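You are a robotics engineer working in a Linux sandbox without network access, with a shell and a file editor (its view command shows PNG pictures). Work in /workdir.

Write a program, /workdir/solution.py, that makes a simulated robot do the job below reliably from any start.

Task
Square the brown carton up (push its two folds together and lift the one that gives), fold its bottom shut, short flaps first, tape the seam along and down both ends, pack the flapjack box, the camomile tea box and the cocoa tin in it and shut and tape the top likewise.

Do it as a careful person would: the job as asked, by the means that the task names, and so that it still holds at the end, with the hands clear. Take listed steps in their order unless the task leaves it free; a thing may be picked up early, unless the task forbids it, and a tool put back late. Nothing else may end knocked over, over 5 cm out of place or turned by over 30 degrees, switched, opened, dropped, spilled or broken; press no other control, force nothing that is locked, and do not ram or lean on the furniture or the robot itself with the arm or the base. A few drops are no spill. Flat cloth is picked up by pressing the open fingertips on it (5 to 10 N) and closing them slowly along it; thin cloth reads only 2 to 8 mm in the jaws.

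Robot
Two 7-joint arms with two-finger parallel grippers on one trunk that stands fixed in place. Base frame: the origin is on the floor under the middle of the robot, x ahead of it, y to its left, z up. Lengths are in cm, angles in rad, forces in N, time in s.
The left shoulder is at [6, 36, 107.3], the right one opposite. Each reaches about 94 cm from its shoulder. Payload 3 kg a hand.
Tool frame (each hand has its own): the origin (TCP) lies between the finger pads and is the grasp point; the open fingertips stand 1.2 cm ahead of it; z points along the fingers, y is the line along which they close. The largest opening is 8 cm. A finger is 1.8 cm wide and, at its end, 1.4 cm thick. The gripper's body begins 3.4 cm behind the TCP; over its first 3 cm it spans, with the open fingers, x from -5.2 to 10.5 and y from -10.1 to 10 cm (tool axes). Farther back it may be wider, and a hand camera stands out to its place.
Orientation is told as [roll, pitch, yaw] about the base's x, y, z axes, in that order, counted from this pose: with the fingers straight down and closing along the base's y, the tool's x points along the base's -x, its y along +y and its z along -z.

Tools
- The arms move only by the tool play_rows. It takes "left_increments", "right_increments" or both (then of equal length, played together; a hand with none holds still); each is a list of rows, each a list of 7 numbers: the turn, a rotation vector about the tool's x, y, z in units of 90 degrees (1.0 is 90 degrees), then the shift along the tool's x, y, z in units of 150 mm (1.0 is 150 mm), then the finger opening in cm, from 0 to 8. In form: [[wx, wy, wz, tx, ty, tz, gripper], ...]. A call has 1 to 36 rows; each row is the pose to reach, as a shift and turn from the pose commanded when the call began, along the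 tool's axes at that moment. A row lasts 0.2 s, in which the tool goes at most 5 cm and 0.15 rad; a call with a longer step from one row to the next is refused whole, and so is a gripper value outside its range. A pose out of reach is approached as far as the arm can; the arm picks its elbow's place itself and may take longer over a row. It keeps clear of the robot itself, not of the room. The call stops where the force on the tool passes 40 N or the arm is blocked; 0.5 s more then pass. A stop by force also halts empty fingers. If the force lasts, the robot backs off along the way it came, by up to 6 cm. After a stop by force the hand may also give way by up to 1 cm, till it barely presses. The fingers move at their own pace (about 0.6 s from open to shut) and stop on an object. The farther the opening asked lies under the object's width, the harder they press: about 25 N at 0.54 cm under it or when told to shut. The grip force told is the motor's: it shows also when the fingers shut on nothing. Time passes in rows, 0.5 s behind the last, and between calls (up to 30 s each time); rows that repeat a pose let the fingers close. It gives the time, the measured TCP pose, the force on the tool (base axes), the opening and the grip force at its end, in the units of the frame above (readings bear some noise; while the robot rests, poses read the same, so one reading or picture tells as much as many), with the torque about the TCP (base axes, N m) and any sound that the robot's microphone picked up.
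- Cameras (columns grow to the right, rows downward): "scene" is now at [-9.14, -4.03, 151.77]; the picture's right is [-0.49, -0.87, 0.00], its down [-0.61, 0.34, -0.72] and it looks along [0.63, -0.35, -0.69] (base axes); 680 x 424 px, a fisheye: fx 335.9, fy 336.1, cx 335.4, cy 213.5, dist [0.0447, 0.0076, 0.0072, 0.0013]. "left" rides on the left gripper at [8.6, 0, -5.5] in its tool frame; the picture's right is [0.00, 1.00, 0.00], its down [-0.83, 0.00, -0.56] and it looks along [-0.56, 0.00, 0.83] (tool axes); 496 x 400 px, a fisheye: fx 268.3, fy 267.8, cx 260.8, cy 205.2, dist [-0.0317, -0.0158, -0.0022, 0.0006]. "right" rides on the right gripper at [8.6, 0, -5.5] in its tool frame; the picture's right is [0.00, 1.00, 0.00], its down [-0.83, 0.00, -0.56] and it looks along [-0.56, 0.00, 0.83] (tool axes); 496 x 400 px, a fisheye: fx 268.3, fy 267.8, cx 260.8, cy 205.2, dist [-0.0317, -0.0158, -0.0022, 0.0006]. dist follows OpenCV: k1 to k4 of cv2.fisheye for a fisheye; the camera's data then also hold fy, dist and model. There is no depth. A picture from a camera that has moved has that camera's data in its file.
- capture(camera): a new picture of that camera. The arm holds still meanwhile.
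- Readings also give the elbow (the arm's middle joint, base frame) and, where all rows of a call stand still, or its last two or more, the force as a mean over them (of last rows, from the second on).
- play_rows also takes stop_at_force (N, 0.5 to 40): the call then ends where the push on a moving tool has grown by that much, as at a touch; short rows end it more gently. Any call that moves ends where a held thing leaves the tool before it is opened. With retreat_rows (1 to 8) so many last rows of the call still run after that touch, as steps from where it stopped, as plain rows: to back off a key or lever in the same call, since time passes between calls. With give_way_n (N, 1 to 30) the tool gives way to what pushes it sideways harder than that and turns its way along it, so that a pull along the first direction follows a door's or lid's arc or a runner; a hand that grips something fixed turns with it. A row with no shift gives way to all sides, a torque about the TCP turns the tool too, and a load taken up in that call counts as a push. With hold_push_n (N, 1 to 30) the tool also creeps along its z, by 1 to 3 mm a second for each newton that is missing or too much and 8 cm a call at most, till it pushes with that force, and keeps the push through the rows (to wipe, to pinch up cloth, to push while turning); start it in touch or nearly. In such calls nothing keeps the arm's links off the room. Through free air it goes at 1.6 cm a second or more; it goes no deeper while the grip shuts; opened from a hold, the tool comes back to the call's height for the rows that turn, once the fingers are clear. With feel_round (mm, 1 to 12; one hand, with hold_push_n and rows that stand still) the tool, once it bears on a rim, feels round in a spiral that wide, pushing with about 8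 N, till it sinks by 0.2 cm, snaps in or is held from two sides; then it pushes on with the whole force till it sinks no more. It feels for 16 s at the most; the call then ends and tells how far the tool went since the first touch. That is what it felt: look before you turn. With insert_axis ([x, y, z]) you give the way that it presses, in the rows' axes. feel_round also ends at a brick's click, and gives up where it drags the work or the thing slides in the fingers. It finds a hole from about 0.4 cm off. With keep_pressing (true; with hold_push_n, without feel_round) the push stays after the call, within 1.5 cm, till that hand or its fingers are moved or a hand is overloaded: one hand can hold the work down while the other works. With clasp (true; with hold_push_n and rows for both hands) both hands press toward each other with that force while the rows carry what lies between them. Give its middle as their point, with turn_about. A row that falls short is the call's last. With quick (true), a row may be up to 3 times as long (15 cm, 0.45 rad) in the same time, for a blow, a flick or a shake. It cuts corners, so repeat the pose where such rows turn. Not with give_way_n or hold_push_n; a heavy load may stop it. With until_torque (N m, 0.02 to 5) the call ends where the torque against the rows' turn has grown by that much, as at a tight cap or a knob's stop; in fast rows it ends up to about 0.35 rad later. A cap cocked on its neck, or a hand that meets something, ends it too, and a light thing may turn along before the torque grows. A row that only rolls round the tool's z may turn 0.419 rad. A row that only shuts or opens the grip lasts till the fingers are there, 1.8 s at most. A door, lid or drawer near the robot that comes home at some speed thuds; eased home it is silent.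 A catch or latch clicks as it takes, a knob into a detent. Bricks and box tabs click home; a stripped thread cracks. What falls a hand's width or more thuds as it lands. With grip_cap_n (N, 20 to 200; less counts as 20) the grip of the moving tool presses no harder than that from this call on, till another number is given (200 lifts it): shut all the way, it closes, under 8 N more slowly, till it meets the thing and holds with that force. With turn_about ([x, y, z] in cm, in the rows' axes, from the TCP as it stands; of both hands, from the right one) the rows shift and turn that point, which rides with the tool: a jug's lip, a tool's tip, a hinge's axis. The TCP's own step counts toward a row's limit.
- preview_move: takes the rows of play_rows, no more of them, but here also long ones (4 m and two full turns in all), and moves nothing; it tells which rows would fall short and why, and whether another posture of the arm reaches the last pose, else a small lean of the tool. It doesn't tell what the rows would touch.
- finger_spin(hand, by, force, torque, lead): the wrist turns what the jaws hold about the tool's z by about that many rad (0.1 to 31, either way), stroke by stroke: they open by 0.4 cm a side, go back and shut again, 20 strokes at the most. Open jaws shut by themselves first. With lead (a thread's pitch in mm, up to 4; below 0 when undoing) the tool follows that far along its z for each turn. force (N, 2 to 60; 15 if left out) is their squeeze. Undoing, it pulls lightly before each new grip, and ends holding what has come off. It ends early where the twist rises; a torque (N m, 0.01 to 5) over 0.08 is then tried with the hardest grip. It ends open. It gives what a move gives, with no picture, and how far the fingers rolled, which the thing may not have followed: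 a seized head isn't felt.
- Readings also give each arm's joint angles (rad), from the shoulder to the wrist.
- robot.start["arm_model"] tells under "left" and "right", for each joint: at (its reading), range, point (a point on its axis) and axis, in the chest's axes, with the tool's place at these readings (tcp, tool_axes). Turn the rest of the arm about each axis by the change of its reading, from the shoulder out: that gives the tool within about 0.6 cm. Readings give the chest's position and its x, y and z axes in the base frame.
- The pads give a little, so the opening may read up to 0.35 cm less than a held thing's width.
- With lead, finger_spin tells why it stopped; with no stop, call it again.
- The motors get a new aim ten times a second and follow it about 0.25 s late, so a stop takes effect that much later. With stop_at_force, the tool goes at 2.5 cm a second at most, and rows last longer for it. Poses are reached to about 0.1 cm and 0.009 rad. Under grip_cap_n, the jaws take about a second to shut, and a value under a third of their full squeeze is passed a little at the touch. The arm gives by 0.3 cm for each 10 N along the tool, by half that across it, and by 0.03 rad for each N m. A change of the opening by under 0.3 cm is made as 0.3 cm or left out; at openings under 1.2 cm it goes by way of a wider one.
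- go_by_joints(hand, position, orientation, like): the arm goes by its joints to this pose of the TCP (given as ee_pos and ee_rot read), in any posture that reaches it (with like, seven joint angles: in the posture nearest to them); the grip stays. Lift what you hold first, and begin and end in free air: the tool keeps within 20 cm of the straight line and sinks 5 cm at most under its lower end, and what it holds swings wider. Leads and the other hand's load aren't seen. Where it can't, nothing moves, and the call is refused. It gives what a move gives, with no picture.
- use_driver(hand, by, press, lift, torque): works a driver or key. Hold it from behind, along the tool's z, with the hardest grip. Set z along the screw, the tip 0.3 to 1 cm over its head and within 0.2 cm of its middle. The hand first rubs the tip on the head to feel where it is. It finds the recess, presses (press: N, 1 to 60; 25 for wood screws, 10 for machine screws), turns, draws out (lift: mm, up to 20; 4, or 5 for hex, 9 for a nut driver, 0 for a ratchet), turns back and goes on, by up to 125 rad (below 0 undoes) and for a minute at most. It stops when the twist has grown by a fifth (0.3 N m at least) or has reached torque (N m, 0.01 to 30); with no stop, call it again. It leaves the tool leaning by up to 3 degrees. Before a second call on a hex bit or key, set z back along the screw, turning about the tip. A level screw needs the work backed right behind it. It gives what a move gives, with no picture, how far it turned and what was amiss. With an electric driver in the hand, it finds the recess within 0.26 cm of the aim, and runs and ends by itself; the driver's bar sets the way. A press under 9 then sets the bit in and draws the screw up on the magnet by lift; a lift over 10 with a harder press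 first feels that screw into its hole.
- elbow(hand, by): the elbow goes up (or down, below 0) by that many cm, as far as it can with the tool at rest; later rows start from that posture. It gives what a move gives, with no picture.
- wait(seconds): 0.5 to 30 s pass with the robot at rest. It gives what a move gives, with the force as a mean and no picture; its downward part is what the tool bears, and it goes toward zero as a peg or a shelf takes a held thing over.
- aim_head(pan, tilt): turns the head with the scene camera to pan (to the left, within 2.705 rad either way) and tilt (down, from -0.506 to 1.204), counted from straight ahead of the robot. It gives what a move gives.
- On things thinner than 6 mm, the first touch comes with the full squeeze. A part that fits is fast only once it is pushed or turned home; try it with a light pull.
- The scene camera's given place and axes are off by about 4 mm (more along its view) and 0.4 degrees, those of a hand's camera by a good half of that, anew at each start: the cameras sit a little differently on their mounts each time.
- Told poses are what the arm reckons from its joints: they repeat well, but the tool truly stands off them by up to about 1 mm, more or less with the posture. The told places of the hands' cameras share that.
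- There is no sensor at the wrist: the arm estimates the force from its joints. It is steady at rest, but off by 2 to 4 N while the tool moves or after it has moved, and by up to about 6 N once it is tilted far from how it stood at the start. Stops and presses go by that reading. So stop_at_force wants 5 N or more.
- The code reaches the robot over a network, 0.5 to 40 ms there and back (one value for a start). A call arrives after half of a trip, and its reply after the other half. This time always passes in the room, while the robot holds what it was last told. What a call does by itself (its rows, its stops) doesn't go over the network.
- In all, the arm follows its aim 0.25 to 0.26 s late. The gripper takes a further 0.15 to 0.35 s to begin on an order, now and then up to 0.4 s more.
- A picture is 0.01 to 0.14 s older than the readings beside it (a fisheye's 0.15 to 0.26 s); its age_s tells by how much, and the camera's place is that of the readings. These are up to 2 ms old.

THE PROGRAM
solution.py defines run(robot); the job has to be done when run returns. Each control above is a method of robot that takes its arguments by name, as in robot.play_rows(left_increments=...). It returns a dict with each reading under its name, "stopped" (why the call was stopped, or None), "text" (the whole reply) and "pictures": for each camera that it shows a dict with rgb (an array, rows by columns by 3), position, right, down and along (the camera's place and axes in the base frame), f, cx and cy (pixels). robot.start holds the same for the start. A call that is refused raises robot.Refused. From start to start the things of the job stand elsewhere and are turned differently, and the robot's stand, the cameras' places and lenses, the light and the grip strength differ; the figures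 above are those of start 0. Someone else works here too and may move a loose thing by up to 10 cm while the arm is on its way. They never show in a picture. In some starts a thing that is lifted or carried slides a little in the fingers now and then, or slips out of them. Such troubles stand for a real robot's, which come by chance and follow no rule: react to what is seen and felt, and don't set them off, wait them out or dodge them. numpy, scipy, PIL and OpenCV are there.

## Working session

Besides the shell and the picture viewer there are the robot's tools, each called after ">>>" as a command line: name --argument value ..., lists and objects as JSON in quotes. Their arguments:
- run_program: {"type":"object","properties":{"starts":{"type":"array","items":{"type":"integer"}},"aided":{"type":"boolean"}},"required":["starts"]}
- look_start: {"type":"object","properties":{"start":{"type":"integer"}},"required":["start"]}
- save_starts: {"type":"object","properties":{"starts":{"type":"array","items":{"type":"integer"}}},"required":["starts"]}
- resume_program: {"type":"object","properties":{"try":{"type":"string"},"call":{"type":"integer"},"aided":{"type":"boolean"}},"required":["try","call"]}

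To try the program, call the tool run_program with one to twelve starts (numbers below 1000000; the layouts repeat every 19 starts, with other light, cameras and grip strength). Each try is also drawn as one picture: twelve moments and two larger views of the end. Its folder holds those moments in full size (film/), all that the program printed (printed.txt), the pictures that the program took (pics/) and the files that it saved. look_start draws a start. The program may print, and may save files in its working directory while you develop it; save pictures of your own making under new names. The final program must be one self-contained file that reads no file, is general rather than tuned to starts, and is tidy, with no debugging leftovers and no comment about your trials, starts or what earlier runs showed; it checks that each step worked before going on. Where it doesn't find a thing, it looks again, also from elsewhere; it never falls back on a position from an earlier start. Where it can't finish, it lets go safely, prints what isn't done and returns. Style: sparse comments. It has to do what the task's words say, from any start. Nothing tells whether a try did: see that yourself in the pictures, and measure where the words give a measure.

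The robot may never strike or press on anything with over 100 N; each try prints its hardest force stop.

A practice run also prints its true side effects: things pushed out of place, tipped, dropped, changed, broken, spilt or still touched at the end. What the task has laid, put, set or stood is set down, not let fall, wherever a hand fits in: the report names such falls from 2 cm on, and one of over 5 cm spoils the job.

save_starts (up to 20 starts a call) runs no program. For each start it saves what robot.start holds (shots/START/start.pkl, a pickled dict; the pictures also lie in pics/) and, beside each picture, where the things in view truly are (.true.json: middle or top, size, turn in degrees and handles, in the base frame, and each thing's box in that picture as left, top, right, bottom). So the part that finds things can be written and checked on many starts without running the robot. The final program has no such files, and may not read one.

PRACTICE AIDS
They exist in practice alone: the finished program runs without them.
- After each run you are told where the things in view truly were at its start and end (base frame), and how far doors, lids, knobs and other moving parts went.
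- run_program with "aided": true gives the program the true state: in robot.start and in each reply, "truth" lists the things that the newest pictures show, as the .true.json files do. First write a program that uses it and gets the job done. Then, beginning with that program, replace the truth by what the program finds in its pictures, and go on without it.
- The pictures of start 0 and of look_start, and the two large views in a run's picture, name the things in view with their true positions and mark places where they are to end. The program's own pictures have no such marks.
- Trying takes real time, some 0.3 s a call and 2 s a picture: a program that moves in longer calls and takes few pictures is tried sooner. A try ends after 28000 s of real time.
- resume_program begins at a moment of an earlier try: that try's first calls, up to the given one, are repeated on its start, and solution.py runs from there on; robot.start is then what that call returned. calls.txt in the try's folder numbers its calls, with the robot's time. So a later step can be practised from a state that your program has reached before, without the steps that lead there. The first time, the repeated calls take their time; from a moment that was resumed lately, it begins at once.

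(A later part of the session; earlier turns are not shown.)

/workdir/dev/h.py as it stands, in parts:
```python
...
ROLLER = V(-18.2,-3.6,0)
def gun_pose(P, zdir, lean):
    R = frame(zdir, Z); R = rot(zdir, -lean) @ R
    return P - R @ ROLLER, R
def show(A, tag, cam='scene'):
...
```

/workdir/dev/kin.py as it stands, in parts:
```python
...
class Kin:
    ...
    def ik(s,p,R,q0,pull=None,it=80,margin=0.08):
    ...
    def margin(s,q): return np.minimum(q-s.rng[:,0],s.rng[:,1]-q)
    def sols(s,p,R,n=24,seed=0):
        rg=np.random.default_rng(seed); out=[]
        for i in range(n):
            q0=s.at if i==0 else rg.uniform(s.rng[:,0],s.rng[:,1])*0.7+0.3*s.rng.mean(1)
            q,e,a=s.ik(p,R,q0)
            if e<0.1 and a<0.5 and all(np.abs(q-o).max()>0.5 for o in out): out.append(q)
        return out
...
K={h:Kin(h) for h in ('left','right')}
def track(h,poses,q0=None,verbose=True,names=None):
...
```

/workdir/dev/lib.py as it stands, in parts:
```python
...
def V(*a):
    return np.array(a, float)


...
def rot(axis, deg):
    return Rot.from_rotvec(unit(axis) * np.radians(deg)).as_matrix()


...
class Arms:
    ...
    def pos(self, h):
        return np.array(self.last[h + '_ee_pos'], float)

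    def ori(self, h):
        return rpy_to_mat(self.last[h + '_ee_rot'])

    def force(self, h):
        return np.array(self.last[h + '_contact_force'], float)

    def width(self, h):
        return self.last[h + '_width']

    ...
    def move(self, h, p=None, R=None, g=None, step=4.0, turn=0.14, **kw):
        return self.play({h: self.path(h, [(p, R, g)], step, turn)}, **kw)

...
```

View /tmp/a.png

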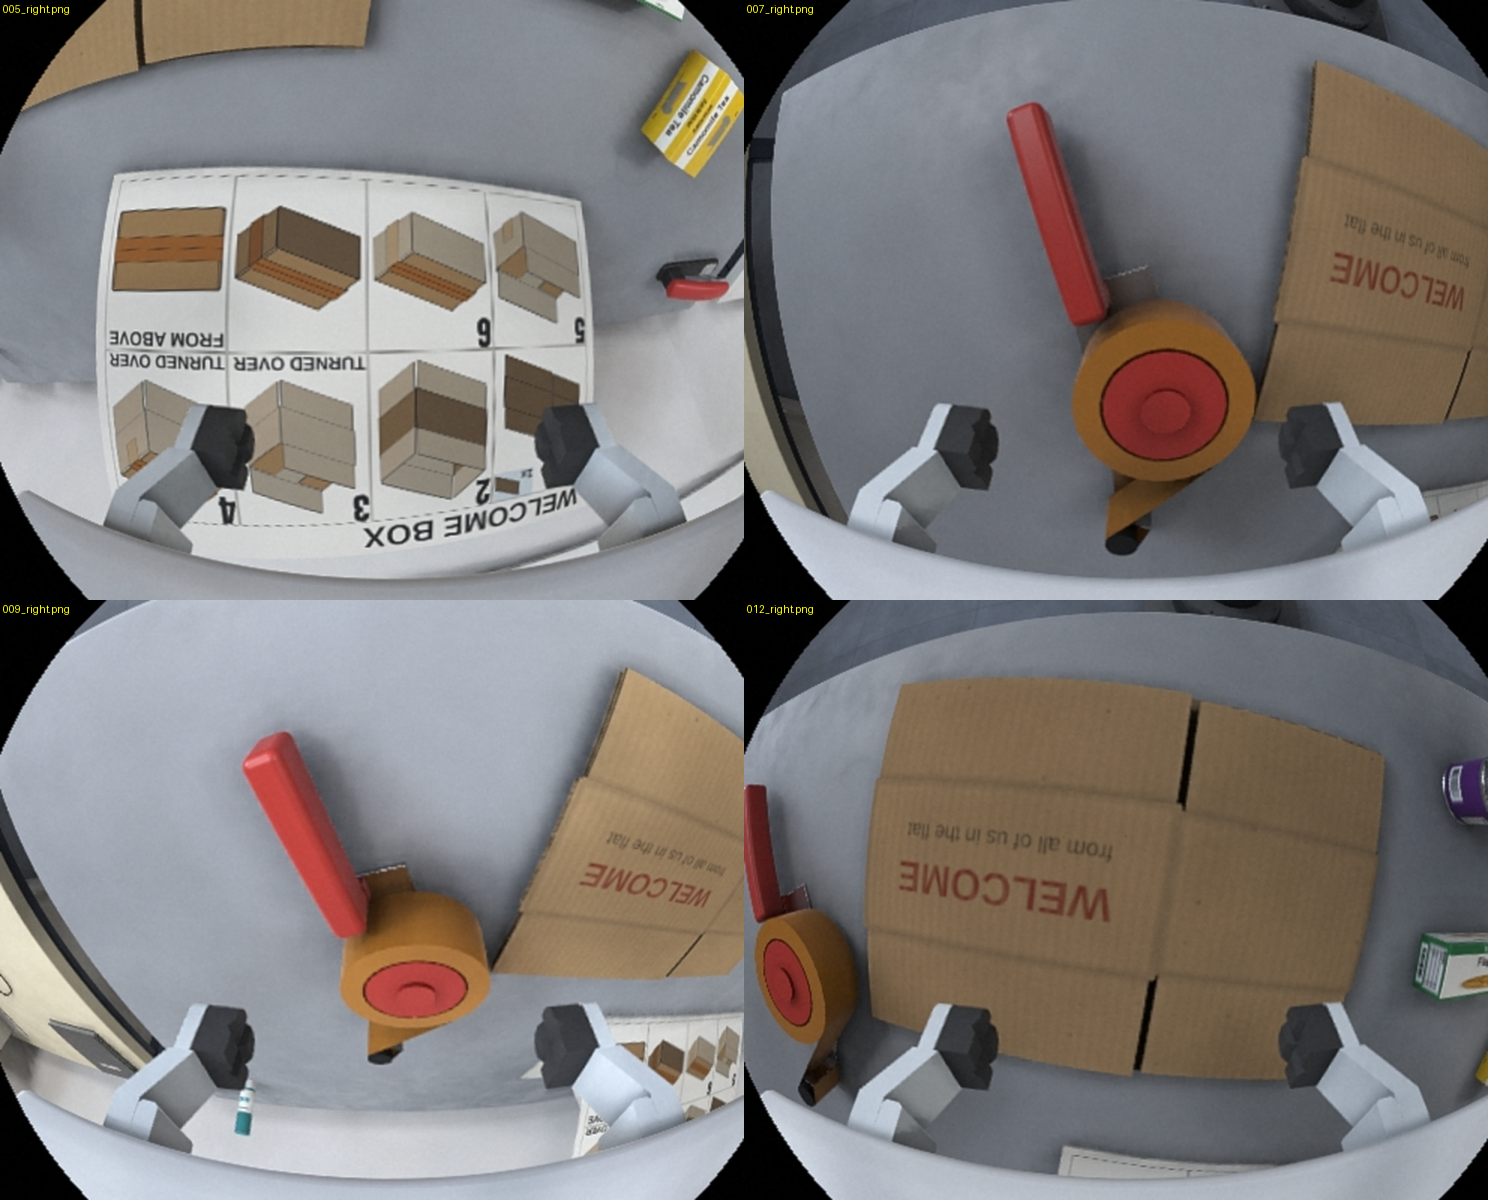

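```bash
cd /workdir; cat > /tmp/s1.py <<'E'
import sys; sys.path.insert(0,'/workdir/dev')
from kin import *
exec(open('/workdir/dev/h.py').read())
k=K['right']; print(k.rng)
def path(M,s,zt):
    t=np.cross(Z,s)
    W=[(12,-5,-65),(12,-0.5,-65),(11.7,0.4,-40),(11,0.7,-10),(5,0.7,5),(-5,.7,15),(-11,.7,25),(-11.7,.3,55),(-12,-.5,85),(-12,-5,85),(-12.5,-5,40)]
    return [gun_pose(V(M[0],M[1],0)+s*x+Z*(zt+z),t,l) for x,z,l in W]
import itertools
for ang in (-60,-45,-30,-15,0,15):
  for M in [(60,-15),(60,-5),(60,5),(66,-15),(66,-5),(66,5),(72,-15),(72,-5)]:
    s=rot(Z,ang)@X; out=[]
    for zt in (86,92.9):
        P=path(M,s,zt); best=None
        for q0 in k.sols(*P[4],n=8):
            worst=9; wj=0
            for seq in (P[4::-1],P[4:]):
                q=q0
                for p,R in seq:
                    q,e,a=k.ik(p,R,q,it=40,margin=0.02)
                    m=k.margin(q).min() if e<0.1 and a<0.5 else -e-a/10
                    if m<worst: worst=m; wj=k.margin(q).argmin()+1
            if best is None or worst>best[0]: best=(worst,wj,np.round(q0,1))
        out.append(best)
    print(ang,M,*['%.2f@%d %s'%b if b else None for b in out])
E
time python3 /tmp/s1.py
```

```text
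[[-2.86234  2.86234]
 [-1.72788  1.72788]
 [-2.86234  2.86234]
 [ 0.10472  3.03687]
 [-2.86234  2.86234]
 [-0.57596  3.12414]
 [-3.64774  2.07694]]
-60 (60, -15) -3.83@5 [-1.6 -0.1  1.8  2.5  2.7  1.   0.2] -7.11@2 [-0.8 -0.2  1.   2.4  2.7  0.9  0.4]
-60 (60, -5) None None
-60 (60, 5) None None
-60 (66, -15) -4.17@5 [-1.   0.5  1.2  2.2  2.6  0.7 -0.1] -7.19@2 [-1.   0.1  1.2  2.2  2.6  0.7  0.2]
-60 (66, -5) None None
-60 (66, 5) None None
-60 (72, -15) -3.77@5 [-0.8  0.6  1.1  2.   2.6  0.6 -0.2] -8.08@5 [-0.   0.2  0.2  2.   2.6  0.7  0.3]
-60 (72, -5) None None
-45 (60, -15) -1.55@5 [-1.2  0.4  1.3  2.3  2.2  0.8  0.1] -8.33@6 [ 1.9 -1.6 -1.6  2.1 -2.6  0.1 -2.3]
-45 (60, -5) -4.86@5 [0.  0.2 0.3 2.3 2.5 0.9 0.2] -8.50@5 [0.2 0.  0.2 2.2 2.5 0.8 0.4]
-45 (60, 5) -5.68@5 [0.  0.3 0.5 2.1 2.7 0.8 0.1] -10.56@2 [-1.5 -0.4  1.9  2.1  2.7  0.8  0.6]
-45 (66, -15) -1.16@5 [-1.   0.6  1.2  2.1  2.1  0.7  0.1] -4.14@5 [-0.   0.1  0.2  2.1  2.2  0.9  0.5]
-45 (66, -5) -2.13@5 [-0.7  0.6  1.1  2.   2.4  0.6 -0.1] -5.66@5 [-1.8 -0.4  2.   2.1  2.5  1.   0.7]
-45 (66, 5) -3.96@5 [-0.1  0.5  0.6  1.9  2.6  0.7  0. ] -7.98@5 [0.1 0.3 0.3 1.9 2.6 0.6 0.2]
-45 (72, -15) -0.28@5 [-0.8  0.7  1.1  1.9  2.   0.6  0.2] -1.42@5 [-0.9  0.6  1.1  1.9  2.   0.5  0.4]
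-45 (72, -5) -1.94@5 [-0.6  0.8  1.1  1.8  2.3  0.5 -0. ] -4.04@5 [-0.6  0.7  1.1  1.7  2.2  0.4  0.1]
-30 (60, -15) 0.11@5 [-1.   0.4  1.1  2.2  1.9  0.9  0.4] -1.30@5 [-0.   0.1  0.1  2.2  2.   1.1  0.7]
-30 (60, -5) 0.03@5 [-0.9  0.7  1.3  2.1  2.   0.6  0.2] -4.92@5 [0.1 0.1 0.2 2.2 2.1 1.  0.6]
-30 (60, 5) -1.66@5 [-0.6  0.7  1.2  2.   2.2  0.5  0. ] -3.80@5 [0.1 0.2 0.4 2.  2.3 0.8 0.5]
-30 (66, -15) -0.50@7 [-0.8  0.6  1.   2.   1.8  0.8  0.5] -0.51@7 [-0.1  0.2  0.2  2.   1.9  1.1  0.7]
-30 (66, -5) -0.07@7 [-0.7  0.8  1.2  1.9  1.8  0.6  0.3] -1.03@5 [-0.1  0.3  0.3  1.9  2.1  0.9  0.6]
-30 (66, 5) -0.71@7 [-0.5  0.9  1.1  1.7  2.   0.4  0.1] -1.62@5 [-0.5  0.8  1.2  1.7  2.   0.4  0.3]
-30 (72, -15) -7.30@7 [-0.7  0.7  0.9  1.8  1.7  0.8  0.6] -6.47@7 [-0.2  0.4  0.3  1.8  1.9  1.   0.8]
-30 (72, -5) -7.01@7 [-0.6  0.9  1.1  1.7  1.7  0.5  0.5] -7.24@2 [-0.6  0.8  1.1  1.7  1.6  0.5  0.6]
-15 (60, -15) -1.69@7 [-0.1  0.3  0.1  2.1  1.7  1.3  0.6] -3.36@4 [-0.1  0.2  0.1  2.1  1.7  1.3  0.8]
-15 (60, -5) -1.41@7 [-0.7  0.7  1.1  2.   1.6  0.8  0.5] -0.85@7 [0.  0.2 0.2 2.  1.9 1.2 0.7]
-15 (60, 5) -3.03@7 [-0.   0.5  0.5  1.9  1.9  1.   0.5] -1.99@7 [0.  0.3 0.4 1.9 1.9 1.  0.7]
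-15 (66, -15) -9.93@7 [-0.2  0.5  0.2  1.9  1.7  1.3  0.7] -6.75@7 [-0.1  0.4  0.2  1.8  1.7  1.3  0.8]
-15 (66, -5) -8.65@7 [-0.1  0.5  0.3  1.8  1.8  1.1  0.7] -6.98@7 [-0.1  0.4  0.3  1.8  1.8  1.1  0.8]
-15 (66, 5) -9.07@7 [-2.  -0.8  2.2  1.7  2.4  1.5  0.9] -8.03@7 [-2.  -0.7  2.1  1.7  2.3  1.4  1. ]
-15 (72, -15) -14.22@2 [-0.2  0.7  0.3  1.6  1.6  1.3  0.8] -13.28@7 [-0.5  0.7  0.7  1.6  1.4  1.1  0.9]
-15 (72, -5) -14.84@2 [-0.1  0.7  0.4  1.5  1.7  1.1  0.8] -13.47@7 [-0.5  0.8  0.9  1.5  1.3  0.8  0.9]
0 (60, -15) -7.94@2 [-0.7  0.6  0.8  1.9  1.3  1.3  0.7] -6.57@7 [-0.1  0.3  0.1  1.9  1.6  1.5  0.8]
0 (60, -5) -8.70@2 [-0.   0.5  0.3  1.8  1.6  1.3  0.7] -7.48@7 [-0.7  0.6  1.1  1.8  1.3  1.   0.9]
0 (60, 5) -10.41@7 [-2.  -0.8  2.1  1.8  2.3  1.7  0.9] -9.10@7 [-2.  -0.7  2.1  1.8  2.2  1.7  1. ]
0 (66, -15) -13.70@2 [-0.1  0.6  0.2  1.6  1.5  1.5  0.8] -12.84@7 [-0.5  0.6  0.7  1.6  1.3  1.3  0.9]
0 (66, -5) -14.79@2 [-0.   0.7  0.3  1.6  1.5  1.3  0.8] -13.92@7 [-0.5  0.7  0.9  1.6  1.2  1.1  1. ]
0 (66, 5) -17.19@2 [-2.2 -1.   2.2  1.5  2.3  1.7  1. ] -14.90@7 [-2.1 -0.9  2.1  1.5  2.3  1.7  1.1]
0 (72, -15) -19.32@7 [-0.1  0.8  0.2  1.3  1.4  1.5  0.9] -18.13@7 [-0.5  0.8  0.7  1.3  1.1  1.3  1.1]
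0 (72, -5) -20.29@7 [-0.   0.9  0.3  1.3  1.5  1.3  0.9] -19.56@7 [-0.   0.8  0.3  1.3  1.5  1.3  1. ]
15 (60, -15) -12.46@7 [-0.5  0.7  0.7  1.7  1.1  1.5  0.9] -11.65@7 [-0.1  0.5  0.1  1.6  1.4  1.7  0.9]
15 (60, -5) -13.64@2 [ 0.5  0.7 -0.4  1.6  1.7  1.8  0.8] -13.31@7 [-0.5  0.7  0.9  1.6  1.1  1.3  1. ]
15 (60, 5) -16.62@2 [ 0.5  0.7 -0.3  1.5  1.7  1.6  0.9] -15.10@7 [-2.1 -0.9  2.1  1.5  2.2  1.9  1.1]
15 (66, -15) -17.80@2 [-0.1  0.8  0.2  1.4  1.3  1.7  0.9] -16.86@2 [-0.5  0.8  0.7  1.4  1.   1.5  1.1]
15 (66, -5) -19.23@7 [-0.3  1.   0.7  1.3  1.   1.3  1. ] -18.41@7 [-0.3  0.9  0.8  1.3  1.1  1.4  1.1]
15 (66, 5) -21.88@7 [0.1 0.9 0.3 1.1 1.4 1.4 1. ] -20.81@7 [0.1 0.8 0.3 1.1 1.4 1.4 1.1]
15 (72, -15) -24.09@7 [-0.1  1.1  0.2  0.9  1.3  1.7  1.1] -23.76@7 [-0.1  1.   0.2  0.9  1.3  1.8  1.2]
15 (72, -5) -24.62@2 [0.1 1.1 0.2 0.8 1.3 1.6 1.1] -22.58@7 [0.1 1.1 0.2 0.8 1.4 1.6 1.2]
real	0m28.531s
user	0m28.594s
sys	0m0.040s
```

```bash
cd /workdir; cat > dev/e12.py <<'E'
def run(robot):
    A = Arms(robot)
    M=V(60,-4.2,74); s=rot(Z,-27)@X; t=np.cross(Z,s)
    A.g['left']=2.5
    if A.width('right')<1: return
    def G(x,z,l,step=0.5,yaw=0):
        A.move('right',*gun_pose(M+s*x+Z*(19+z),rot(Z,yaw)@t,l),step=step,turn=0.06 if step<1 else 0.12)
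        F=A.force('right'); T=A.ori('right').T@np.array(A.last['right_torque'])
        snd=' '.join(l[7:] for l in A.last['text'].split('\n') if 'heard' in l)
        q=A.pos('right')+A.ori('right')@ROLLER-M
        return 'F%.0f,%.0f T%.2f w%.2f q%.2f,%.2f %s'%(F@s,F[2],T[2],A.width('right'),q@s,q[2]-19,'r'*snd.count('rip')+'S'*snd.count('snap'))
    A.move('left',A.p['left']-Z*0.8,step=0.3)
    for l in (-75,-55):
        print(l,G(13.3,-5.5,l,2))
        for x in (12.4,12.1,11.8,11.5):
            print(l,x,G(x,-5.5,l),'|',G(x,-1,l,.8),'|',G(x,-5.5,l,.8))
        G(13.3,-5.5,l); show(A,'far')
    G(13.5,0,-55,2); G(13,2,-30,2); G(9,2,11,2)
    for z in (1.15,1.0,0.85,0.7):
        print(11,z,G(9,z,11),'|',G(1,z,11,1.5),'|',G(9,z,11,1.5))
    for l in (-15,-30,35,50):
        G(9,2,11,2); G(9,2,l,2)
        print(l,G(9,0.5,l),'|',G(2,0.5,l,1.5),'|',G(9,0.5,l,1.5))
    G(9,3,11,2); show(A,'end')
E
cat dev/lib.py dev/h.py dev/e12.py > solution.py
```

```text
(no output)
```

>>> resume_program --try "029_start1" --call 241 --aided true

```text
start 1: the program ran to its end; ended at 350 s after 68 calls; force stops 1, the hardest at 51 N; side effects: welcome carton back bottom is still touched; welcome carton front bottom is still touched; welcome gun is still touched; picture: runs/037_start1/film.png
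truly, at the start (base frame, cm): brown carton middle [66.6, -15.1, 74.2], turned -87.0 degrees; flapjack box middle [71.8, 6.3, 76.1], turned 152.0 degrees; brown carton inside top [61.7, -15.3, 81.8], turned -87.0 degrees; camomile tea box middle [86.4, 13.5, 76.4], turned -152.0 degrees; cocoa tin middle [60.6, 16.3, 76.8], turned 78.0 degrees; brown carton back bottom flap middle [58.1, -30.5, 75.1], turned to 0.0 degrees (shut 90.0, open 0.0); brown carton back wall middle [67.5, -30.0, 75.1], turned to 178.0 degrees (shut 90.0, open 0.0); brown carton front bottom flap middle [57.3, -15.6, 74.2], turned to 0.0 degrees (shut 90.0, open 0.0); brown carton back top flap middle [76.8, -29.5, 75.1], turned to 0.0 degrees (shut 90.0, open 0.0); brown carton left bottom flap middle [57.5, -12.0, 74.8], turned to 0.0 degrees (shut 90.0, open 0.0); brown carton left wall middle [66.4, -11.5, 74.8], turned to 2.0 degrees (shut 90.0, open 0.0); brown carton front top flap middle [76.0, -14.5, 74.2], turned to 0.0 degrees (shut 90.0, open 0.0); brown carton left top flap middle [75.4, -11.0, 74.8], turned to 0.0 degrees (shut 90.0, open 0.0); red tape gun middle [81.9, -57.9, 76.9], turned 28.0 degrees
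truly, at the end (base frame, cm): brown carton middle [55.9, -11.7, 87.1], turned -26.0 degrees; flapjack box middle [71.1, 37.1, 76.1], turned -180.0 degrees; brown carton inside top [59.3, -4.8, 92.1], turned -26.0 degrees; camomile tea box middle [85.2, 31.8, 76.4], turned -173.0 degrees; cocoa tin middle [56.0, 37.1, 76.8], turned 78.0 degrees; brown carton left bottom flap middle [52.9, -1.8, 92.3], turned to 90.0 degrees (shut 90.0, open 0.0); red tape gun middle [70.2, -9.4, 111.1], turned -26.0 degrees; brown carton left wall middle [49.6, 0.0, 87.1], turned to 87.4 degrees (shut 90.0, open 0.0); brown carton back bottom flap middle [61.6, -1.7, 92.7], turned to 90.3 degrees (shut 90.0, open 0.0); brown carton front bottom flap middle [57.6, -8.3, 92.7], turned to 90.3 degrees (shut 90.0, open 0.0); brown carton back wall middle [63.3, 1.7, 87.1], turned to 92.6 degrees (shut 90.0, open 0.0); brown carton left top flap middle [49.6, 0.0, 78.2], turned to 0.0 degrees (shut 90.0, open 0.0); brown carton front top flap middle [55.9, -11.7, 77.8], turned to 0.6 degrees (shut 90.0, open 0.0)
truly, parts that move: brown carton back bottom flap turns from 90 (shut) to 0 (open) degrees: 0 at the start, 0 to 90.3 on the way, 90.3 at the end; brown carton back wall turns from 90 (shut) to 0 (open) degrees: 178 at the start, 92.6 to 178 on the way, 92.6 at the end; brown carton front bottom flap turns from 90 (shut) to 0 (open) degrees: 0 at the start, 0 to 90.3 on the way, 90.3 at the end; brown carton back top flap turns from 90 (shut) to 0 (open) degrees: 0 at the start, 0 to 0 on the way, 0 at the end; brown carton left bottom flap turns from 90 (shut) to 0 (open) degrees: 0 at the start, 0 to 90 on the way, 90 at the end; brown carton left wall turns from 90 (shut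) to 0 (open) degrees: 2 at the start, 2 to 87.4 on the way, 87.4 at the end; brown carton front top flap turns from 90 (shut) to 0 (open) degrees: 0 at the start, 0 to 1.3 on the way, 0.6 at the end; brown carton left top flap turns from 90 (shut) to 0 (open) degrees: 0 at the start, 0 to 0 on the way, 0 at the end
47,-3.23 r | F16,-4 T-0.47 w2.20 q12.36,-5.35 
SHORT right [ 87.  -18.   93.2] [ 86.9 -18.1  91.8] 1 ['an: row 5 (row 5: joint 7 at its end (1 is at the shoulder); short by 0.6 cm and 0.0 rad)']
-75 11.8 F21,-4 T-0.27 w2.20 q12.27,-5.32  | F11,-4 T-0.66 w2.43 q11.77,-2.48  | F10,-0 T-0.45 w2.43 q11.82,-5.34 
SHORT right [ 86.7 -17.8  93.2] [ 86.7 -17.8  92.1] 0 ['an: row 5 (row 5: joint 7 at its end (1 is at the shoulder); short by 0.5 cm and 0.0 rad)']
-75 11.5 F14,0 T-0.55 w2.43 q11.79,-5.33  | F8,-2 T-0.72 w2.55 q11.48,-2.30  | F7,-2 T-0.63 w2.55 q11.51,-5.45 
SHORT right [ 88.3 -18.6  88.7] [ 87.  -17.7  88.6] 1 ['an: row 2 (row 2: joint 7 at its end (1 is at the shoulder); short by 0.3 cm and 0.0 rad)']
far FR[-3.  -1.5 -2.4] FL[-8.   8.  33.4] T[-0.11 -0.03 -0.13] w2.55 c[-3.5  2.4  0.1] piv 1.1 tw 20.6 bbf=90 fbf=90 ftf=1 ([56.0, -10.8, 87.1], -27.0)  
-55 F-1,-2 T-0.12 w2.32 q13.28,-5.43 
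-55 12.4 F-2,-1 T-0.12 w2.32 q12.47,-5.54  | F-1,-2 T-0.23 w2.32 q12.43,-0.99  | F1,-2 T-0.19 w2.32 q12.42,-5.49 
-55 12.1 F0,-3 T-0.17 w2.32 q12.12,-5.51  | F-0,-3 T-0.09 w2.32 q12.11,-0.95  | F1,0 T-0.23 w2.32 q12.07,-5.49 
-55 11.8 F1,-0 T-0.23 w2.32 q11.83,-5.48  | F-1,-3 T-0.17 w2.32 q11.80,-0.95  | F0,-1 T-0.11 w2.28 q11.74,-5.42 
-55 11.5 F1,-2 T-0.22 w2.28 q11.65,-5.49  | F3,-2 T-0.29 w2.28 q11.62,-1.02  | F3,-2 T-0.40 w2.28 q11.65,-5.57 
far FR[-1.6 -1.6 -1.6] FL[-7.6  7.4 32.9] T[-0.14 -0.15 -0.12] w2.28 c[-3.9  1.9 -0. ] piv 1.0 tw 13.5 bbf=90 fbf=90 ftf=1 ([56.0, -10.8, 87.1], -27.0)  
11 1.15 F-0,-3 T-0.00 w2.20 q8.94,1.20  | F-0,-2 T0.17 w2.20 q0.90,1.17  | F-1,-3 T0.08 w2.20 q8.95,1.19 
11 1.0 F-0,-1 T0.05 w2.20 q8.98,1.01  | F0,-0 T0.20 w2.20 q0.90,1.04  | F-2,1 T0.17 w2.20 q8.99,1.01 
11 0.85 F-1,6 T0.16 w2.20 q8.97,0.99  | F1,6 T-0.01 w2.20 q1.10,1.02 r | F-2,10 T0.28 w2.20 q8.87,0.99 r
11 0.7 F-3,12 T0.39 w2.20 q8.91,0.99  | F-0,10 T-0.23 w2.20 q1.34,1.02 r | F-2,10 T0.41 w2.20 q8.83,0.99 r
-15 F2,9 T0.63 w2.20 q8.70,1.04  | F2,9 T0.54 w2.20 q1.65,0.94 r | F-1,2 T0.49 w2.24 q8.68,0.78 r
-30 F0,4 T0.65 w2.24 q8.69,0.90 r | F1,2 T0.62 w2.24 q1.74,0.85 r | F-2,4 T0.73 w2.24 q8.68,0.81 r
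35 F-3,6 T-0.20 w2.20 q9.26,0.89 r | F0,7 T-0.41 w2.20 q2.32,0.83 r | F-0,7 T-0.28 w2.20 q9.16,0.86 r
50 F-1,5 T-0.33 w2.20 q9.17,0.80  | F0,-1 T0.21 w2.20 q7.19,1.44 r | F-1,3 T-0.18 w2.20 q9.26,0.81 
end FR[-1.  -1.7 -2.5] FL[-1.5  3.1  3.1] T[0.13 0.02 0.11] w2.20 c[-4.1  1.7 -0.1] piv -0.3 tw 10.2 bbf=90 fbf=90 ftf=1 ([55.9, -11.7, 87.1], -26.0)  ['heard: rip']
```

```bash
cd /workdir; head -8 runs/037_start1/printed.txt; tail -75 runs/037_start1/calls.txt | cut -c1-200 | head -60
```

```text
SHORT right [ 88.3 -18.6  88.7] [ 88.  -18.5  89.2] 2 ['an: row 9 (row 9: joint 7 at its end (1 is at the shoulder); short by 0.5 cm and 0.035 rad)']
-75 F-1,-2 T-0.23 w2.28 q13.01,-5.68 
SHORT right [ 87.5 -18.2  88.7] [ 87.8 -18.4  89.1] 1 ['an: row 2 (row 2: joint 7 at its end (1 is at the shoulder); short by 0.4 cm and 0.017 rad)']
SHORT right [ 87.5 -18.2  93.2] [ 87.7 -18.3  89.8] 1 ['an: row 2 (row 2: joint 7 at its end (1 is at the shoulder); short by 0.6 cm and 0.0 rad)']
-75 12.4 F-1,-2 T-0.21 w2.28 q12.71,-5.34  | F-1,-2 T-0.22 w2.28 q12.54,-4.62  | F2,-2 T-0.26 w2.28 q12.52,-5.52 
SHORT right [ 87.3 -18.1  93.2] [ 87.5 -18.5  91.3] 1 ['an: row 4 (row 4: joint 7 at its end (1 is at the shoulder); short by 0.5 cm and 0.0 rad)']
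-75 12.1 F8,-1 T-0.36 w2.28 q12.49,-5.56  | F7,-4 T-0.59 w2.28 q12.47,-3.23 r | F16,-4 T-0.47 w2.20 q12.36,-5.35 
SHORT right [ 87.  -18.   93.2] [ 86.9 -18.1  91.8] 1 ['an: row 5 (row 5: joint 7 at its end (1 is at the shoulder); short by 0.6 cm and 0.0 rad)']
235 243.3 s capture
236 248.7 s play_rows
237 248.7 s capture
238 251.4 s play_rows
239 251.5 s capture
240 255.2 s play_rows
241 255.2 s capture
242 256.4 s play_rows
243 258.9 s play_rows
244 259.8 s play_rows
245 260.9 s play_rows
246 261.9 s play_rows
247 262.6 s play_rows
248 263.9 s play_rows
249 265.4 s play_rows
250 266.1 s play_rows
251 267.7 s play_rows
252 269.1 s play_rows
253 269.8 s play_rows
254 271.4 s play_rows
255 272.9 s play_rows
256 274.6 s play_rows
257 274.6 s capture
258 276.0 s play_rows
259 276.9 s play_rows
260 278.7 s play_rows
261 280.4 s play_rows
262 281.1 s play_rows
263 282.9 s play_rows
264 284.6 s play_rows
265 285.4 s play_rows
266 287.3 s play_rows
267 289.0 s play_rows
268 289.7 s play_rows
269 291.5 s play_rows
270 293.2 s play_rows
271 294.6 s play_rows
272 294.6 s capture
273 295.7 s play_rows
274 297.4 s play_rows
275 299.9 s play_rows
276 300.9 s play_rows
277 302.6 s play_rows
278 304.3 s play_rows
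279 305.1 s play_rows
280 306.8 s play_rows
281 308.6 s play_rows
282 309.3 s play_rows
283 311.0 s play_rows
284 312.8 s play_rows
285 313.5 s play_rows
286 315.2 s play_rows
287 317.0 s play_rows
288 317.7 s play_rows
289 319.4 s play_rows
290 320.5 s play_rows
291 322.0 s play_rows
292 323.6 s play_rows
293 325.2 s play_rows
294 327.4 s play_rows
```

View /workdir/runs/037_start1/film.png

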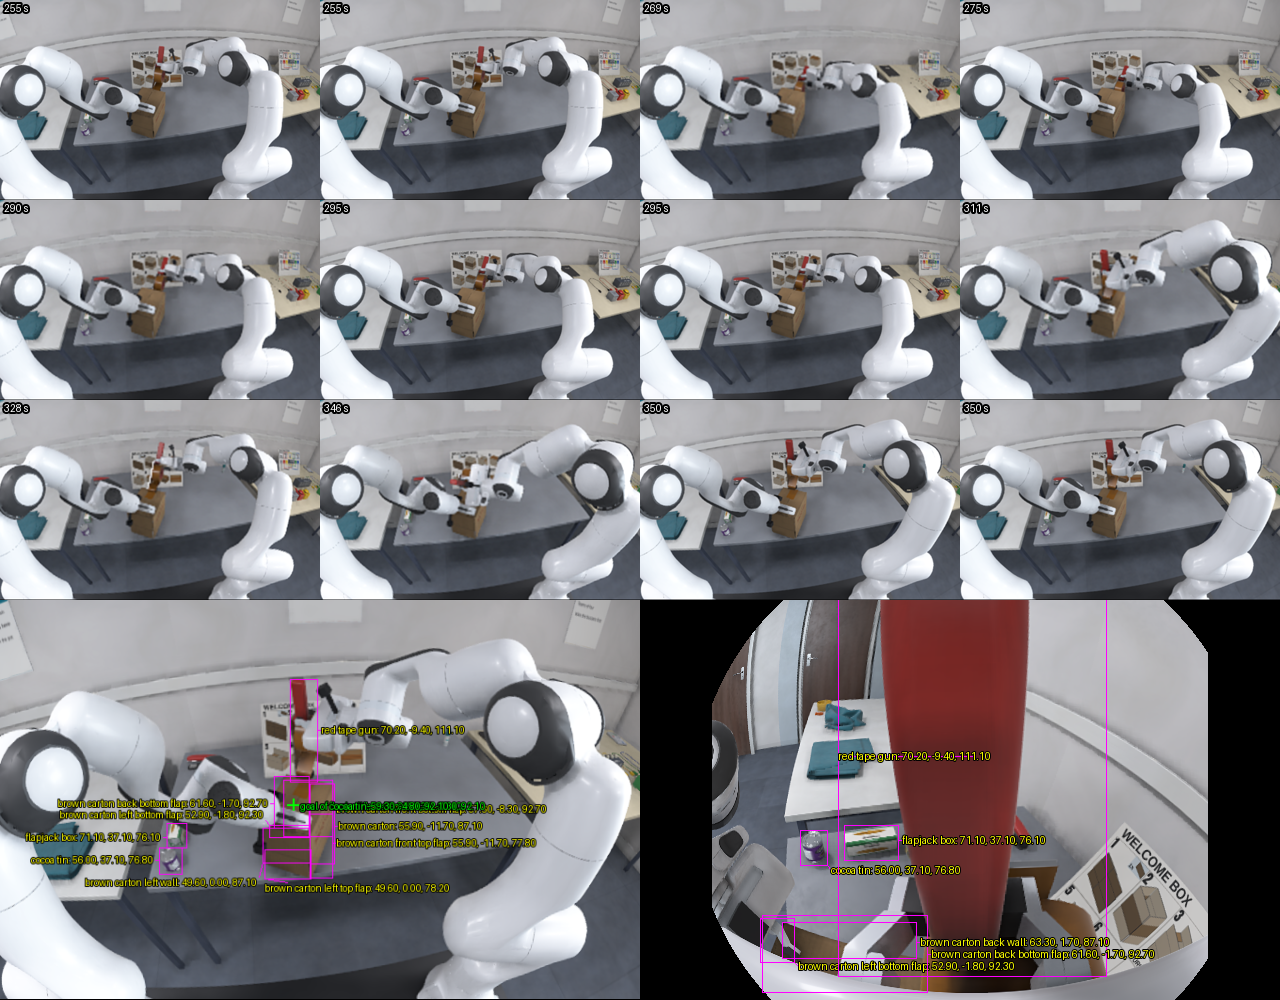

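```bash
cd /workdir; cat > /tmp/s1.py <<'E'
import sys; sys.path.insert(0,'/workdir/dev')
from kin import *
exec(open('/workdir/dev/h.py').read())
k=K['right']
def path(M,s,zt):
    t=np.cross(Z,s)
    W=[(12.2,-5,-70),(12.2,-0.5,-72),(11.7,0.4,-40),(11,0.7,-10),(5,0.7,5),(-5,.7,15),(-11,.7,25),(-11.7,.3,55),(-12,-.5,80),(-12,-5,80),(-12.5,-5,40)]
    return [gun_pose(V(M[0],M[1],0)+s*x+Z*(zt+z),t,l) for x,z,l in W]
for zt in (86,92.9):
 for ang in (-55,-45,-35,-25,-15):
  for my in (-35,-25,-15,-5):
    s=rot(Z,ang)@X; out=[]
    for mx in (56,60,64,68,72):
        M=(mx,my)
        P=path(M,s,zt); best=None
        for q0 in (V(-0.9,0.6,1.1,2.1,1.9,0.7,0.3),):
            q0=k.ik(*P[4],q0)[0]; res=[]
            for seq in (P[4::-1],P[4:]):
                q=q0; worst=9; wj=0
                for p,R in seq:
                    q,e,a=k.ik(p,R,q,it=40,margin=0.02)
                    m=k.margin(q).min() if e<0.1 and a<0.5 else -e-a/10
                    if m<worst: worst=m; wj=k.margin(q).argmin()+1
                res.append('%5.2f@%d'%(max(worst,-9),wj))
        out.append('/'.join(res))
    print(zt,ang,my,*out,sep='  ')
E
time python3 /tmp/s1.py
```

```text
86  -55  -35   0.29@7/-8.94@4   0.23@7/ 0.10@5   0.15@7/ 0.12@5   0.05@7/ 0.14@5  -0.71@7/ 0.17@5
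86  -55  -25   0.48@7/-1.62@5   0.42@7/-1.20@5   0.34@7/-1.64@5   0.25@7/-1.37@5   0.13@7/-1.03@5
86  -55  -15   0.31@5/-4.00@5   0.34@5/-4.23@5   0.37@5/-3.71@5   0.41@5/-2.91@5   0.32@7/-2.13@5
86  -55  -5   0.02@5/-4.73@5   0.07@5/-4.21@5   0.12@5/-4.03@2   0.16@5/-3.82@5   0.22@5/-3.74@5
86  -45  -35   0.15@7/-9.00@4   0.07@7/ 0.11@4  -0.35@7/ 0.19@4  -2.26@7/ 0.29@4  -7.79@2/ 0.40@4
86  -45  -25   0.29@7/ 0.07@5   0.22@7/ 0.09@5   0.12@7/ 0.13@5  -0.11@7/ 0.17@5  -2.28@7/ 0.22@5
86  -45  -15   0.46@7/-1.50@5   0.37@7/-1.52@5   0.27@7/-1.30@5   0.15@7/-0.89@5  -0.25@7/-0.27@5
86  -45  -5   0.32@5/-4.27@5   0.37@5/-3.64@5   0.43@7/-2.65@5   0.28@7/-2.10@5   0.09@7/-1.94@5
86  -35  -35   0.02@7/-9.00@4  -0.67@7/-5.69@4  -3.19@7/ 0.05@4  -7.41@2/ 0.22@4  -9.00@2/ 0.31@4
86  -35  -25   0.14@7/ 0.05@4   0.05@7/ 0.13@4  -0.59@7/ 0.21@4  -3.88@7/ 0.30@4  -9.00@2/ 0.41@4
86  -35  -15   0.25@7/ 0.06@5   0.16@7/ 0.11@5   0.04@7/ 0.17@5  -1.28@7/ 0.23@5  -9.00@2/ 0.29@5
86  -35  -5   0.37@7/-1.93@5   0.26@7/-1.34@5   0.12@7/-0.69@5  -0.51@7/ 0.03@5  -9.00@2/ 0.09@5
86  -25  -35  -0.79@7/-9.00@4  -3.49@7/-3.35@4  -8.88@2/ 0.07@4  -9.00@7/ 0.18@4  -9.00@2/ 0.29@4
86  -25  -25  -0.08@7/-1.21@4  -0.86@7/ 0.08@4  -4.14@7/ 0.15@4  -8.87@7/ 0.23@4  -9.00@7/ 0.34@4
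86  -25  -15   0.09@7/ 0.12@4  -0.31@7/ 0.19@4  -2.35@7/ 0.27@4  -7.00@2/ 0.36@4  -9.00@7/ 0.47@4
86  -25  -5   0.15@7/ 0.10@5   0.02@7/ 0.17@5  -1.96@7/ 0.25@5  -6.70@2/ 0.32@5  -9.00@7/ 0.38@5
86  -15  -35  -3.51@7/-2.51@4  -7.63@2/ 0.06@4  -9.00@2/ 0.15@4  -9.00@2/ 0.25@4  -9.00@2/ 0.35@4
86  -15  -25  -0.94@7/-8.66@4  -4.25@7/-1.85@4  -8.68@7/ 0.10@4  -9.00@7/ 0.21@4  -9.00@2/ 0.32@4
86  -15  -15  -0.54@7/ 0.07@4  -3.10@7/ 0.13@4  -7.81@2/ 0.20@4  -9.00@7/ 0.29@4  -9.00@2/ 0.40@4
86  -15  -5  -0.41@7/ 0.22@4  -2.93@7/ 0.29@4  -9.00@2/ 0.37@4  -9.00@7/ 0.46@4  -9.00@2/ 0.56@4
92.9  -55  -35   0.21@7/-5.69@4   0.16@7/-6.15@5   0.09@7/-4.26@5  -0.12@7/ 0.03@5  -0.83@7/-3.28@5
92.9  -55  -25   0.40@7/-5.59@5   0.34@7/-5.73@5   0.27@7/-4.73@5   0.18@7/-9.00@5   0.08@7/-7.58@5
92.9  -55  -15   0.29@5/-6.99@5   0.34@5/-9.00@5   0.38@5/-9.00@5   0.40@7/-5.88@5   0.27@7/-5.88@5
92.9  -55  -5  -0.12@5/-9.00@5   0.08@5/-9.00@5   0.13@5/-6.63@5   0.18@5/-9.00@5   0.23@5/-8.38@5
92.9  -45  -35   0.08@7/-9.00@4  -0.08@7/-4.81@4  -0.61@7/ 0.05@4  -1.42@7/ 0.24@4  -4.91@7/ 0.34@4
92.9  -45  -25   0.21@7/-2.34@5   0.15@7/-6.02@5   0.06@7/ 0.02@5  -0.37@7/ 0.04@5  -1.33@7/-2.27@5
92.9  -45  -15   0.38@7/-6.28@5   0.30@7/-5.19@5   0.21@7/-9.00@5   0.09@7/-7.59@5  -0.42@7/-1.41@5
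92.9  -45  -5   0.33@5/-9.00@5   0.38@5/-9.00@5   0.37@7/-5.99@5   0.23@7/-5.37@5   0.06@7/-4.04@5
92.9  -35  -35  -0.33@7/-9.00@3  -0.89@7/-9.00@4  -1.85@7/-4.00@4  -6.08@7/ 0.07@4  -9.00@7/ 0.20@4
92.9  -35  -25   0.08@7/-8.63@4  -0.17@7/ 0.08@4  -0.80@7/ 0.17@4  -2.04@7/ 0.26@4  -7.02@7/ 0.36@4
92.9  -35  -15   0.18@7/-1.85@5   0.09@7/-0.37@5  -0.19@7/ 0.05@5  -1.05@7/-2.01@5  -4.60@7/ 0.17@5
92.9  -35  -5   0.30@7/-5.30@5   0.19@7/-9.00@5   0.07@7/-7.19@5  -0.63@7/-1.04@5  -4.10@7/-0.38@5
92.9  -25  -35  -0.99@7/-9.00@2  -2.11@7/-9.00@4  -6.49@7/-3.50@4  -9.00@7/ 0.08@4  -9.00@7/ 0.20@4
92.9  -25  -25  -0.39@7/-9.00@3  -1.04@7/ 0.04@4  -3.12@7/ 0.12@4  -8.97@2/ 0.21@4  -9.00@7/ 0.30@4
92.9  -25  -15   0.03@7/ 0.06@4  -0.57@7/ 0.14@4  -1.50@7/ 0.22@4  -5.74@7/ 0.31@4  -9.00@7/ 0.40@4
92.9  -25  -5   0.09@7/-0.44@5  -0.28@7/ 0.05@5  -1.24@7/-1.58@5  -5.12@7/ 0.21@5  -9.00@7/ 0.28@5
92.9  -15  -35  -1.94@7/-4.88@4  -6.25@7/-1.46@4  -9.00@7/ 0.08@4  -9.00@7/ 0.19@4  -9.00@7/ 0.30@4
92.9  -15  -25  -1.11@7/-9.00@1  -3.36@7/-9.00@4  -8.66@2/-1.68@4  -9.00@7/ 0.11@4  -9.00@7/ 0.24@4
92.9  -15  -15  -0.78@7/ 0.02@4  -1.77@7/ 0.10@4  -6.25@7/ 0.17@4  -9.00@7/ 0.25@4  -9.00@7/ 0.34@4
92.9  -15  -5  -0.65@7/ 0.17@4  -1.71@7/ 0.24@4  -6.36@7/ 0.31@4  -9.00@7/ 0.40@4  -9.00@7/ 0.50@4
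real	0m22.168s
user	0m22.150s
sys	0m0.076s
```

```bash
cd /workdir; cat > /tmp/s2.py <<'E'
import sys; sys.path.insert(0,'/workdir/dev')
from kin import *
exec(open('/workdir/dev/h.py').read())
k=K['right']
beta=float(sys.argv[1])
def path(M,s,zt):
    t=np.cross(Z,s)
    W=[(12.2,-5,-72),(12.2,-0.5,-75),(11.7,0.4,-40),(11,0.7,-10),(5,0.7,5),(-5,.7,5),(-11,.7,10),(-11.7,.3,45),(-12,-.5,82),(-12,-5,82),(-12.5,-5,40)]
    out=[gun_pose(V(M[0],M[1],0)+s*x+Z*(zt+z),t,l) for x,z,l in W]
    return [(p,R@rot(Y,beta)) for p,R in out]
for zt in (86,92.9):
 for ang in (-45,-35,-25):
  for my in (-20,-12,-4):
    s=rot(Z,ang)@X; out=[]
    for mx in (60,63,66,69):
        M=(mx,my)
        P=path(M,s,zt); best=None
        for q0 in (V(-0.9,0.6,1.1,2.1,1.9,0.7,0.3),):
            q0=k.ik(*P[4],q0)[0]; res=[]
            for seq in (P[4::-1],P[4:]):
                q=q0; worst=9; wj=0
                for p,R in seq:
                    q,e,a=k.ik(p,R,q,it=40,margin=0.02)
                    m=k.margin(q).min() if e<0.1 and a<0.5 else -e-a/10
                    if m<worst: worst=m; wj=k.margin(q).argmin()+1
                res.append('%5.2f@%d'%(max(worst,-9),wj))
        out.append('/'.join(res))
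    print(zt,ang,my,*out,sep='  ')
for zt in (86,92.9): track('right',path((63,-12),rot(Z,-35)@X,zt),V(-0.9,0.6,1.1,2.1,1.9,0.7,0.3))
E
python3 /tmp/s2.py 15
```

```text
86  -45  -20   0.48@2/ 0.33@4   0.45@2/ 0.41@4   0.42@2/ 0.45@5   0.35@7/ 0.48@5
86  -45  -12   0.46@2/ 0.26@5   0.44@2/ 0.28@5   0.41@2/ 0.30@5   0.36@2/ 0.34@5
86  -45  -4   0.44@2/ 0.16@5   0.42@2/ 0.18@5   0.38@2/ 0.20@5   0.34@2/ 0.23@5
86  -35  -20   0.35@7/ 0.26@4   0.26@7/ 0.34@4   0.16@7/ 0.41@4  -0.06@7/ 0.48@4
86  -35  -12   0.45@2/ 0.39@4   0.39@7/ 0.47@4   0.28@7/ 0.54@4   0.13@7/ 0.59@5
86  -35  -4   0.42@2/ 0.32@5   0.39@2/ 0.36@5   0.34@2/ 0.40@5   0.21@7/ 0.45@5
86  -25  -20   0.13@7/ 0.18@4   0.02@7/ 0.25@4  -1.72@7/ 0.33@4  -7.91@7/ 0.40@4
86  -25  -12   0.22@7/ 0.32@4   0.11@7/ 0.38@4  -0.69@7/ 0.45@4  -4.77@7/ 0.52@4
86  -25  -4   0.30@7/ 0.48@4   0.17@7/ 0.54@4  -1.28@7/ 0.61@4  -6.92@7/ 0.68@4
92.9  -45  -20   0.53@2/ 0.24@5   0.51@2/ 0.28@5   0.43@7/ 0.32@5   0.33@7/ 0.37@5
92.9  -45  -12   0.50@2/ 0.09@5   0.48@2/ 0.13@5   0.46@2/ 0.17@5   0.43@2/ 0.21@5
92.9  -45  -4   0.46@5/-0.20@5   0.46@2/ 0.03@5   0.44@2/ 0.06@5   0.41@2/ 0.10@5
92.9  -35  -20   0.30@7/ 0.21@4   0.22@7/ 0.28@4   0.12@7/ 0.34@4  -0.11@7/ 0.42@4
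92.9  -35  -12   0.46@7/ 0.33@5   0.36@7/ 0.38@5   0.25@7/ 0.44@5   0.12@7/ 0.50@5
92.9  -35  -4   0.48@2/ 0.18@5   0.45@2/ 0.23@5   0.38@7/ 0.29@5   0.21@7/ 0.35@5
92.9  -25  -20   0.08@7/ 0.12@4  -0.17@7/ 0.19@4  -0.90@7/ 0.26@4  -3.58@7/ 0.33@4
92.9  -25  -12   0.18@7/ 0.26@4   0.08@7/ 0.32@4  -0.45@7/ 0.39@4  -2.60@7/ 0.46@4
92.9  -25  -4   0.27@7/ 0.42@4   0.14@7/ 0.48@4  -0.21@7/ 0.55@4  -3.65@7/ 0.62@4
0  r q [-0.51  1.3   0.68  1.26  1.78  0.82  1.63] m0.43@2 elbow [ 37. -47. 110.] wrist [ 70. -41.  90.]
1  r q [-0.57  1.25  0.78  1.31  1.73  0.73  1.69] m0.39@7 elbow [ 36. -48. 112.] wrist [ 70. -41.  94.]
2  r q [-0.74  1.07  0.94  1.58  1.76  0.8   1.06] m0.65@2 elbow [ 33. -51. 118.] wrist [ 67. -40. 102.]
3  r q [-0.9   0.96  1.11  1.84  1.76  0.83  0.51] m0.77@2 elbow [ 29. -53. 122.] wrist [ 62. -38. 107.]
4  r q [-1.04  0.93  1.28  2.11  1.86  0.8   0.08] m0.80@2 elbow [ 26. -55. 124.] wrist [ 55. -34. 108.]
5  r q [-1.11  0.97  1.41  2.32  2.06  0.76 -0.2 ] m0.72@4 elbow [ 25. -56. 124.] wrist [ 49. -29. 108.]
6  r q [-1.11  0.99  1.47  2.45  2.21  0.78 -0.46] m0.59@4 elbow [ 25. -56. 124.] wrist [ 44. -26. 108.]
7  r q [-0.98  0.98  1.45  2.56  2.29  0.8  -1.19] m0.48@4 elbow [ 28. -54. 124.] wrist [ 39. -21. 106.]
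8  r q [-0.68  1.02  1.2   2.54  2.35  0.84 -1.99] m0.49@4 elbow [ 33. -48. 121.] wrist [ 36. -16.  98.]
9  r q [-0.6   1.08  1.06  2.5   2.27  0.9  -2.01] m0.54@4 elbow [ 35. -47. 119.] wrist [ 36. -16.  94.]
10  r q [-0.9   1.05  1.29  2.53  2.2   0.86 -1.16] m0.50@4 elbow [ 30. -53. 121.] wrist [ 40. -21. 101.]
0  r q [-0.62  1.21  0.85  1.36  1.71  0.7   1.64] m0.44@7 elbow [ 35. -49. 113.] wrist [ 70. -41.  97.]
1  r q [-0.67  1.18  0.94  1.4   1.68  0.61  1.71] m0.36@7 elbow [ 34. -50. 115.] wrist [ 70. -41. 100.]
2  r q [-0.83  1.03  1.1   1.6   1.71  0.67  1.12] m0.70@2 elbow [ 31. -52. 120.] wrist [ 67. -40. 109.]
3  r q [-0.99  0.93  1.27  1.85  1.74  0.71  0.58] m0.80@2 elbow [ 27. -54. 124.] wrist [ 61. -38. 113.]
4  r q [-1.13  0.91  1.46  2.11  1.87  0.68  0.15] m0.82@2 elbow [ 24. -56. 126.] wrist [ 55. -33. 115.]
5  r q [-1.2   0.92  1.59  2.31  2.13  0.66 -0.13] m0.73@4 elbow [ 23. -56. 127.] wrist [ 48. -29. 115.]
6  r q [-1.22  0.9   1.68  2.44  2.31  0.71 -0.37] m0.55@5 elbow [ 22. -56. 128.] wrist [ 44. -26. 115.]
7  r q [-1.12  0.85  1.7   2.57  2.4   0.74 -1.06] m0.46@5 elbow [ 23. -53. 129.] wrist [ 38. -20. 113.]
8  r q [-0.82  0.85  1.43  2.6   2.47  0.79 -1.87] m0.39@5 elbow [ 29. -48. 127.] wrist [ 35. -16. 106.]
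9  r q [-0.73  0.99  1.28  2.56  2.39  0.81 -1.98] m0.47@5 elbow [ 32. -49. 123.] wrist [ 36. -16. 101.]
10  r q [-1.03  0.98  1.52  2.56  2.33  0.77 -1.11] m0.48@4 elbow [ 27. -54. 124.] wrist [ 39. -21. 108.]
```

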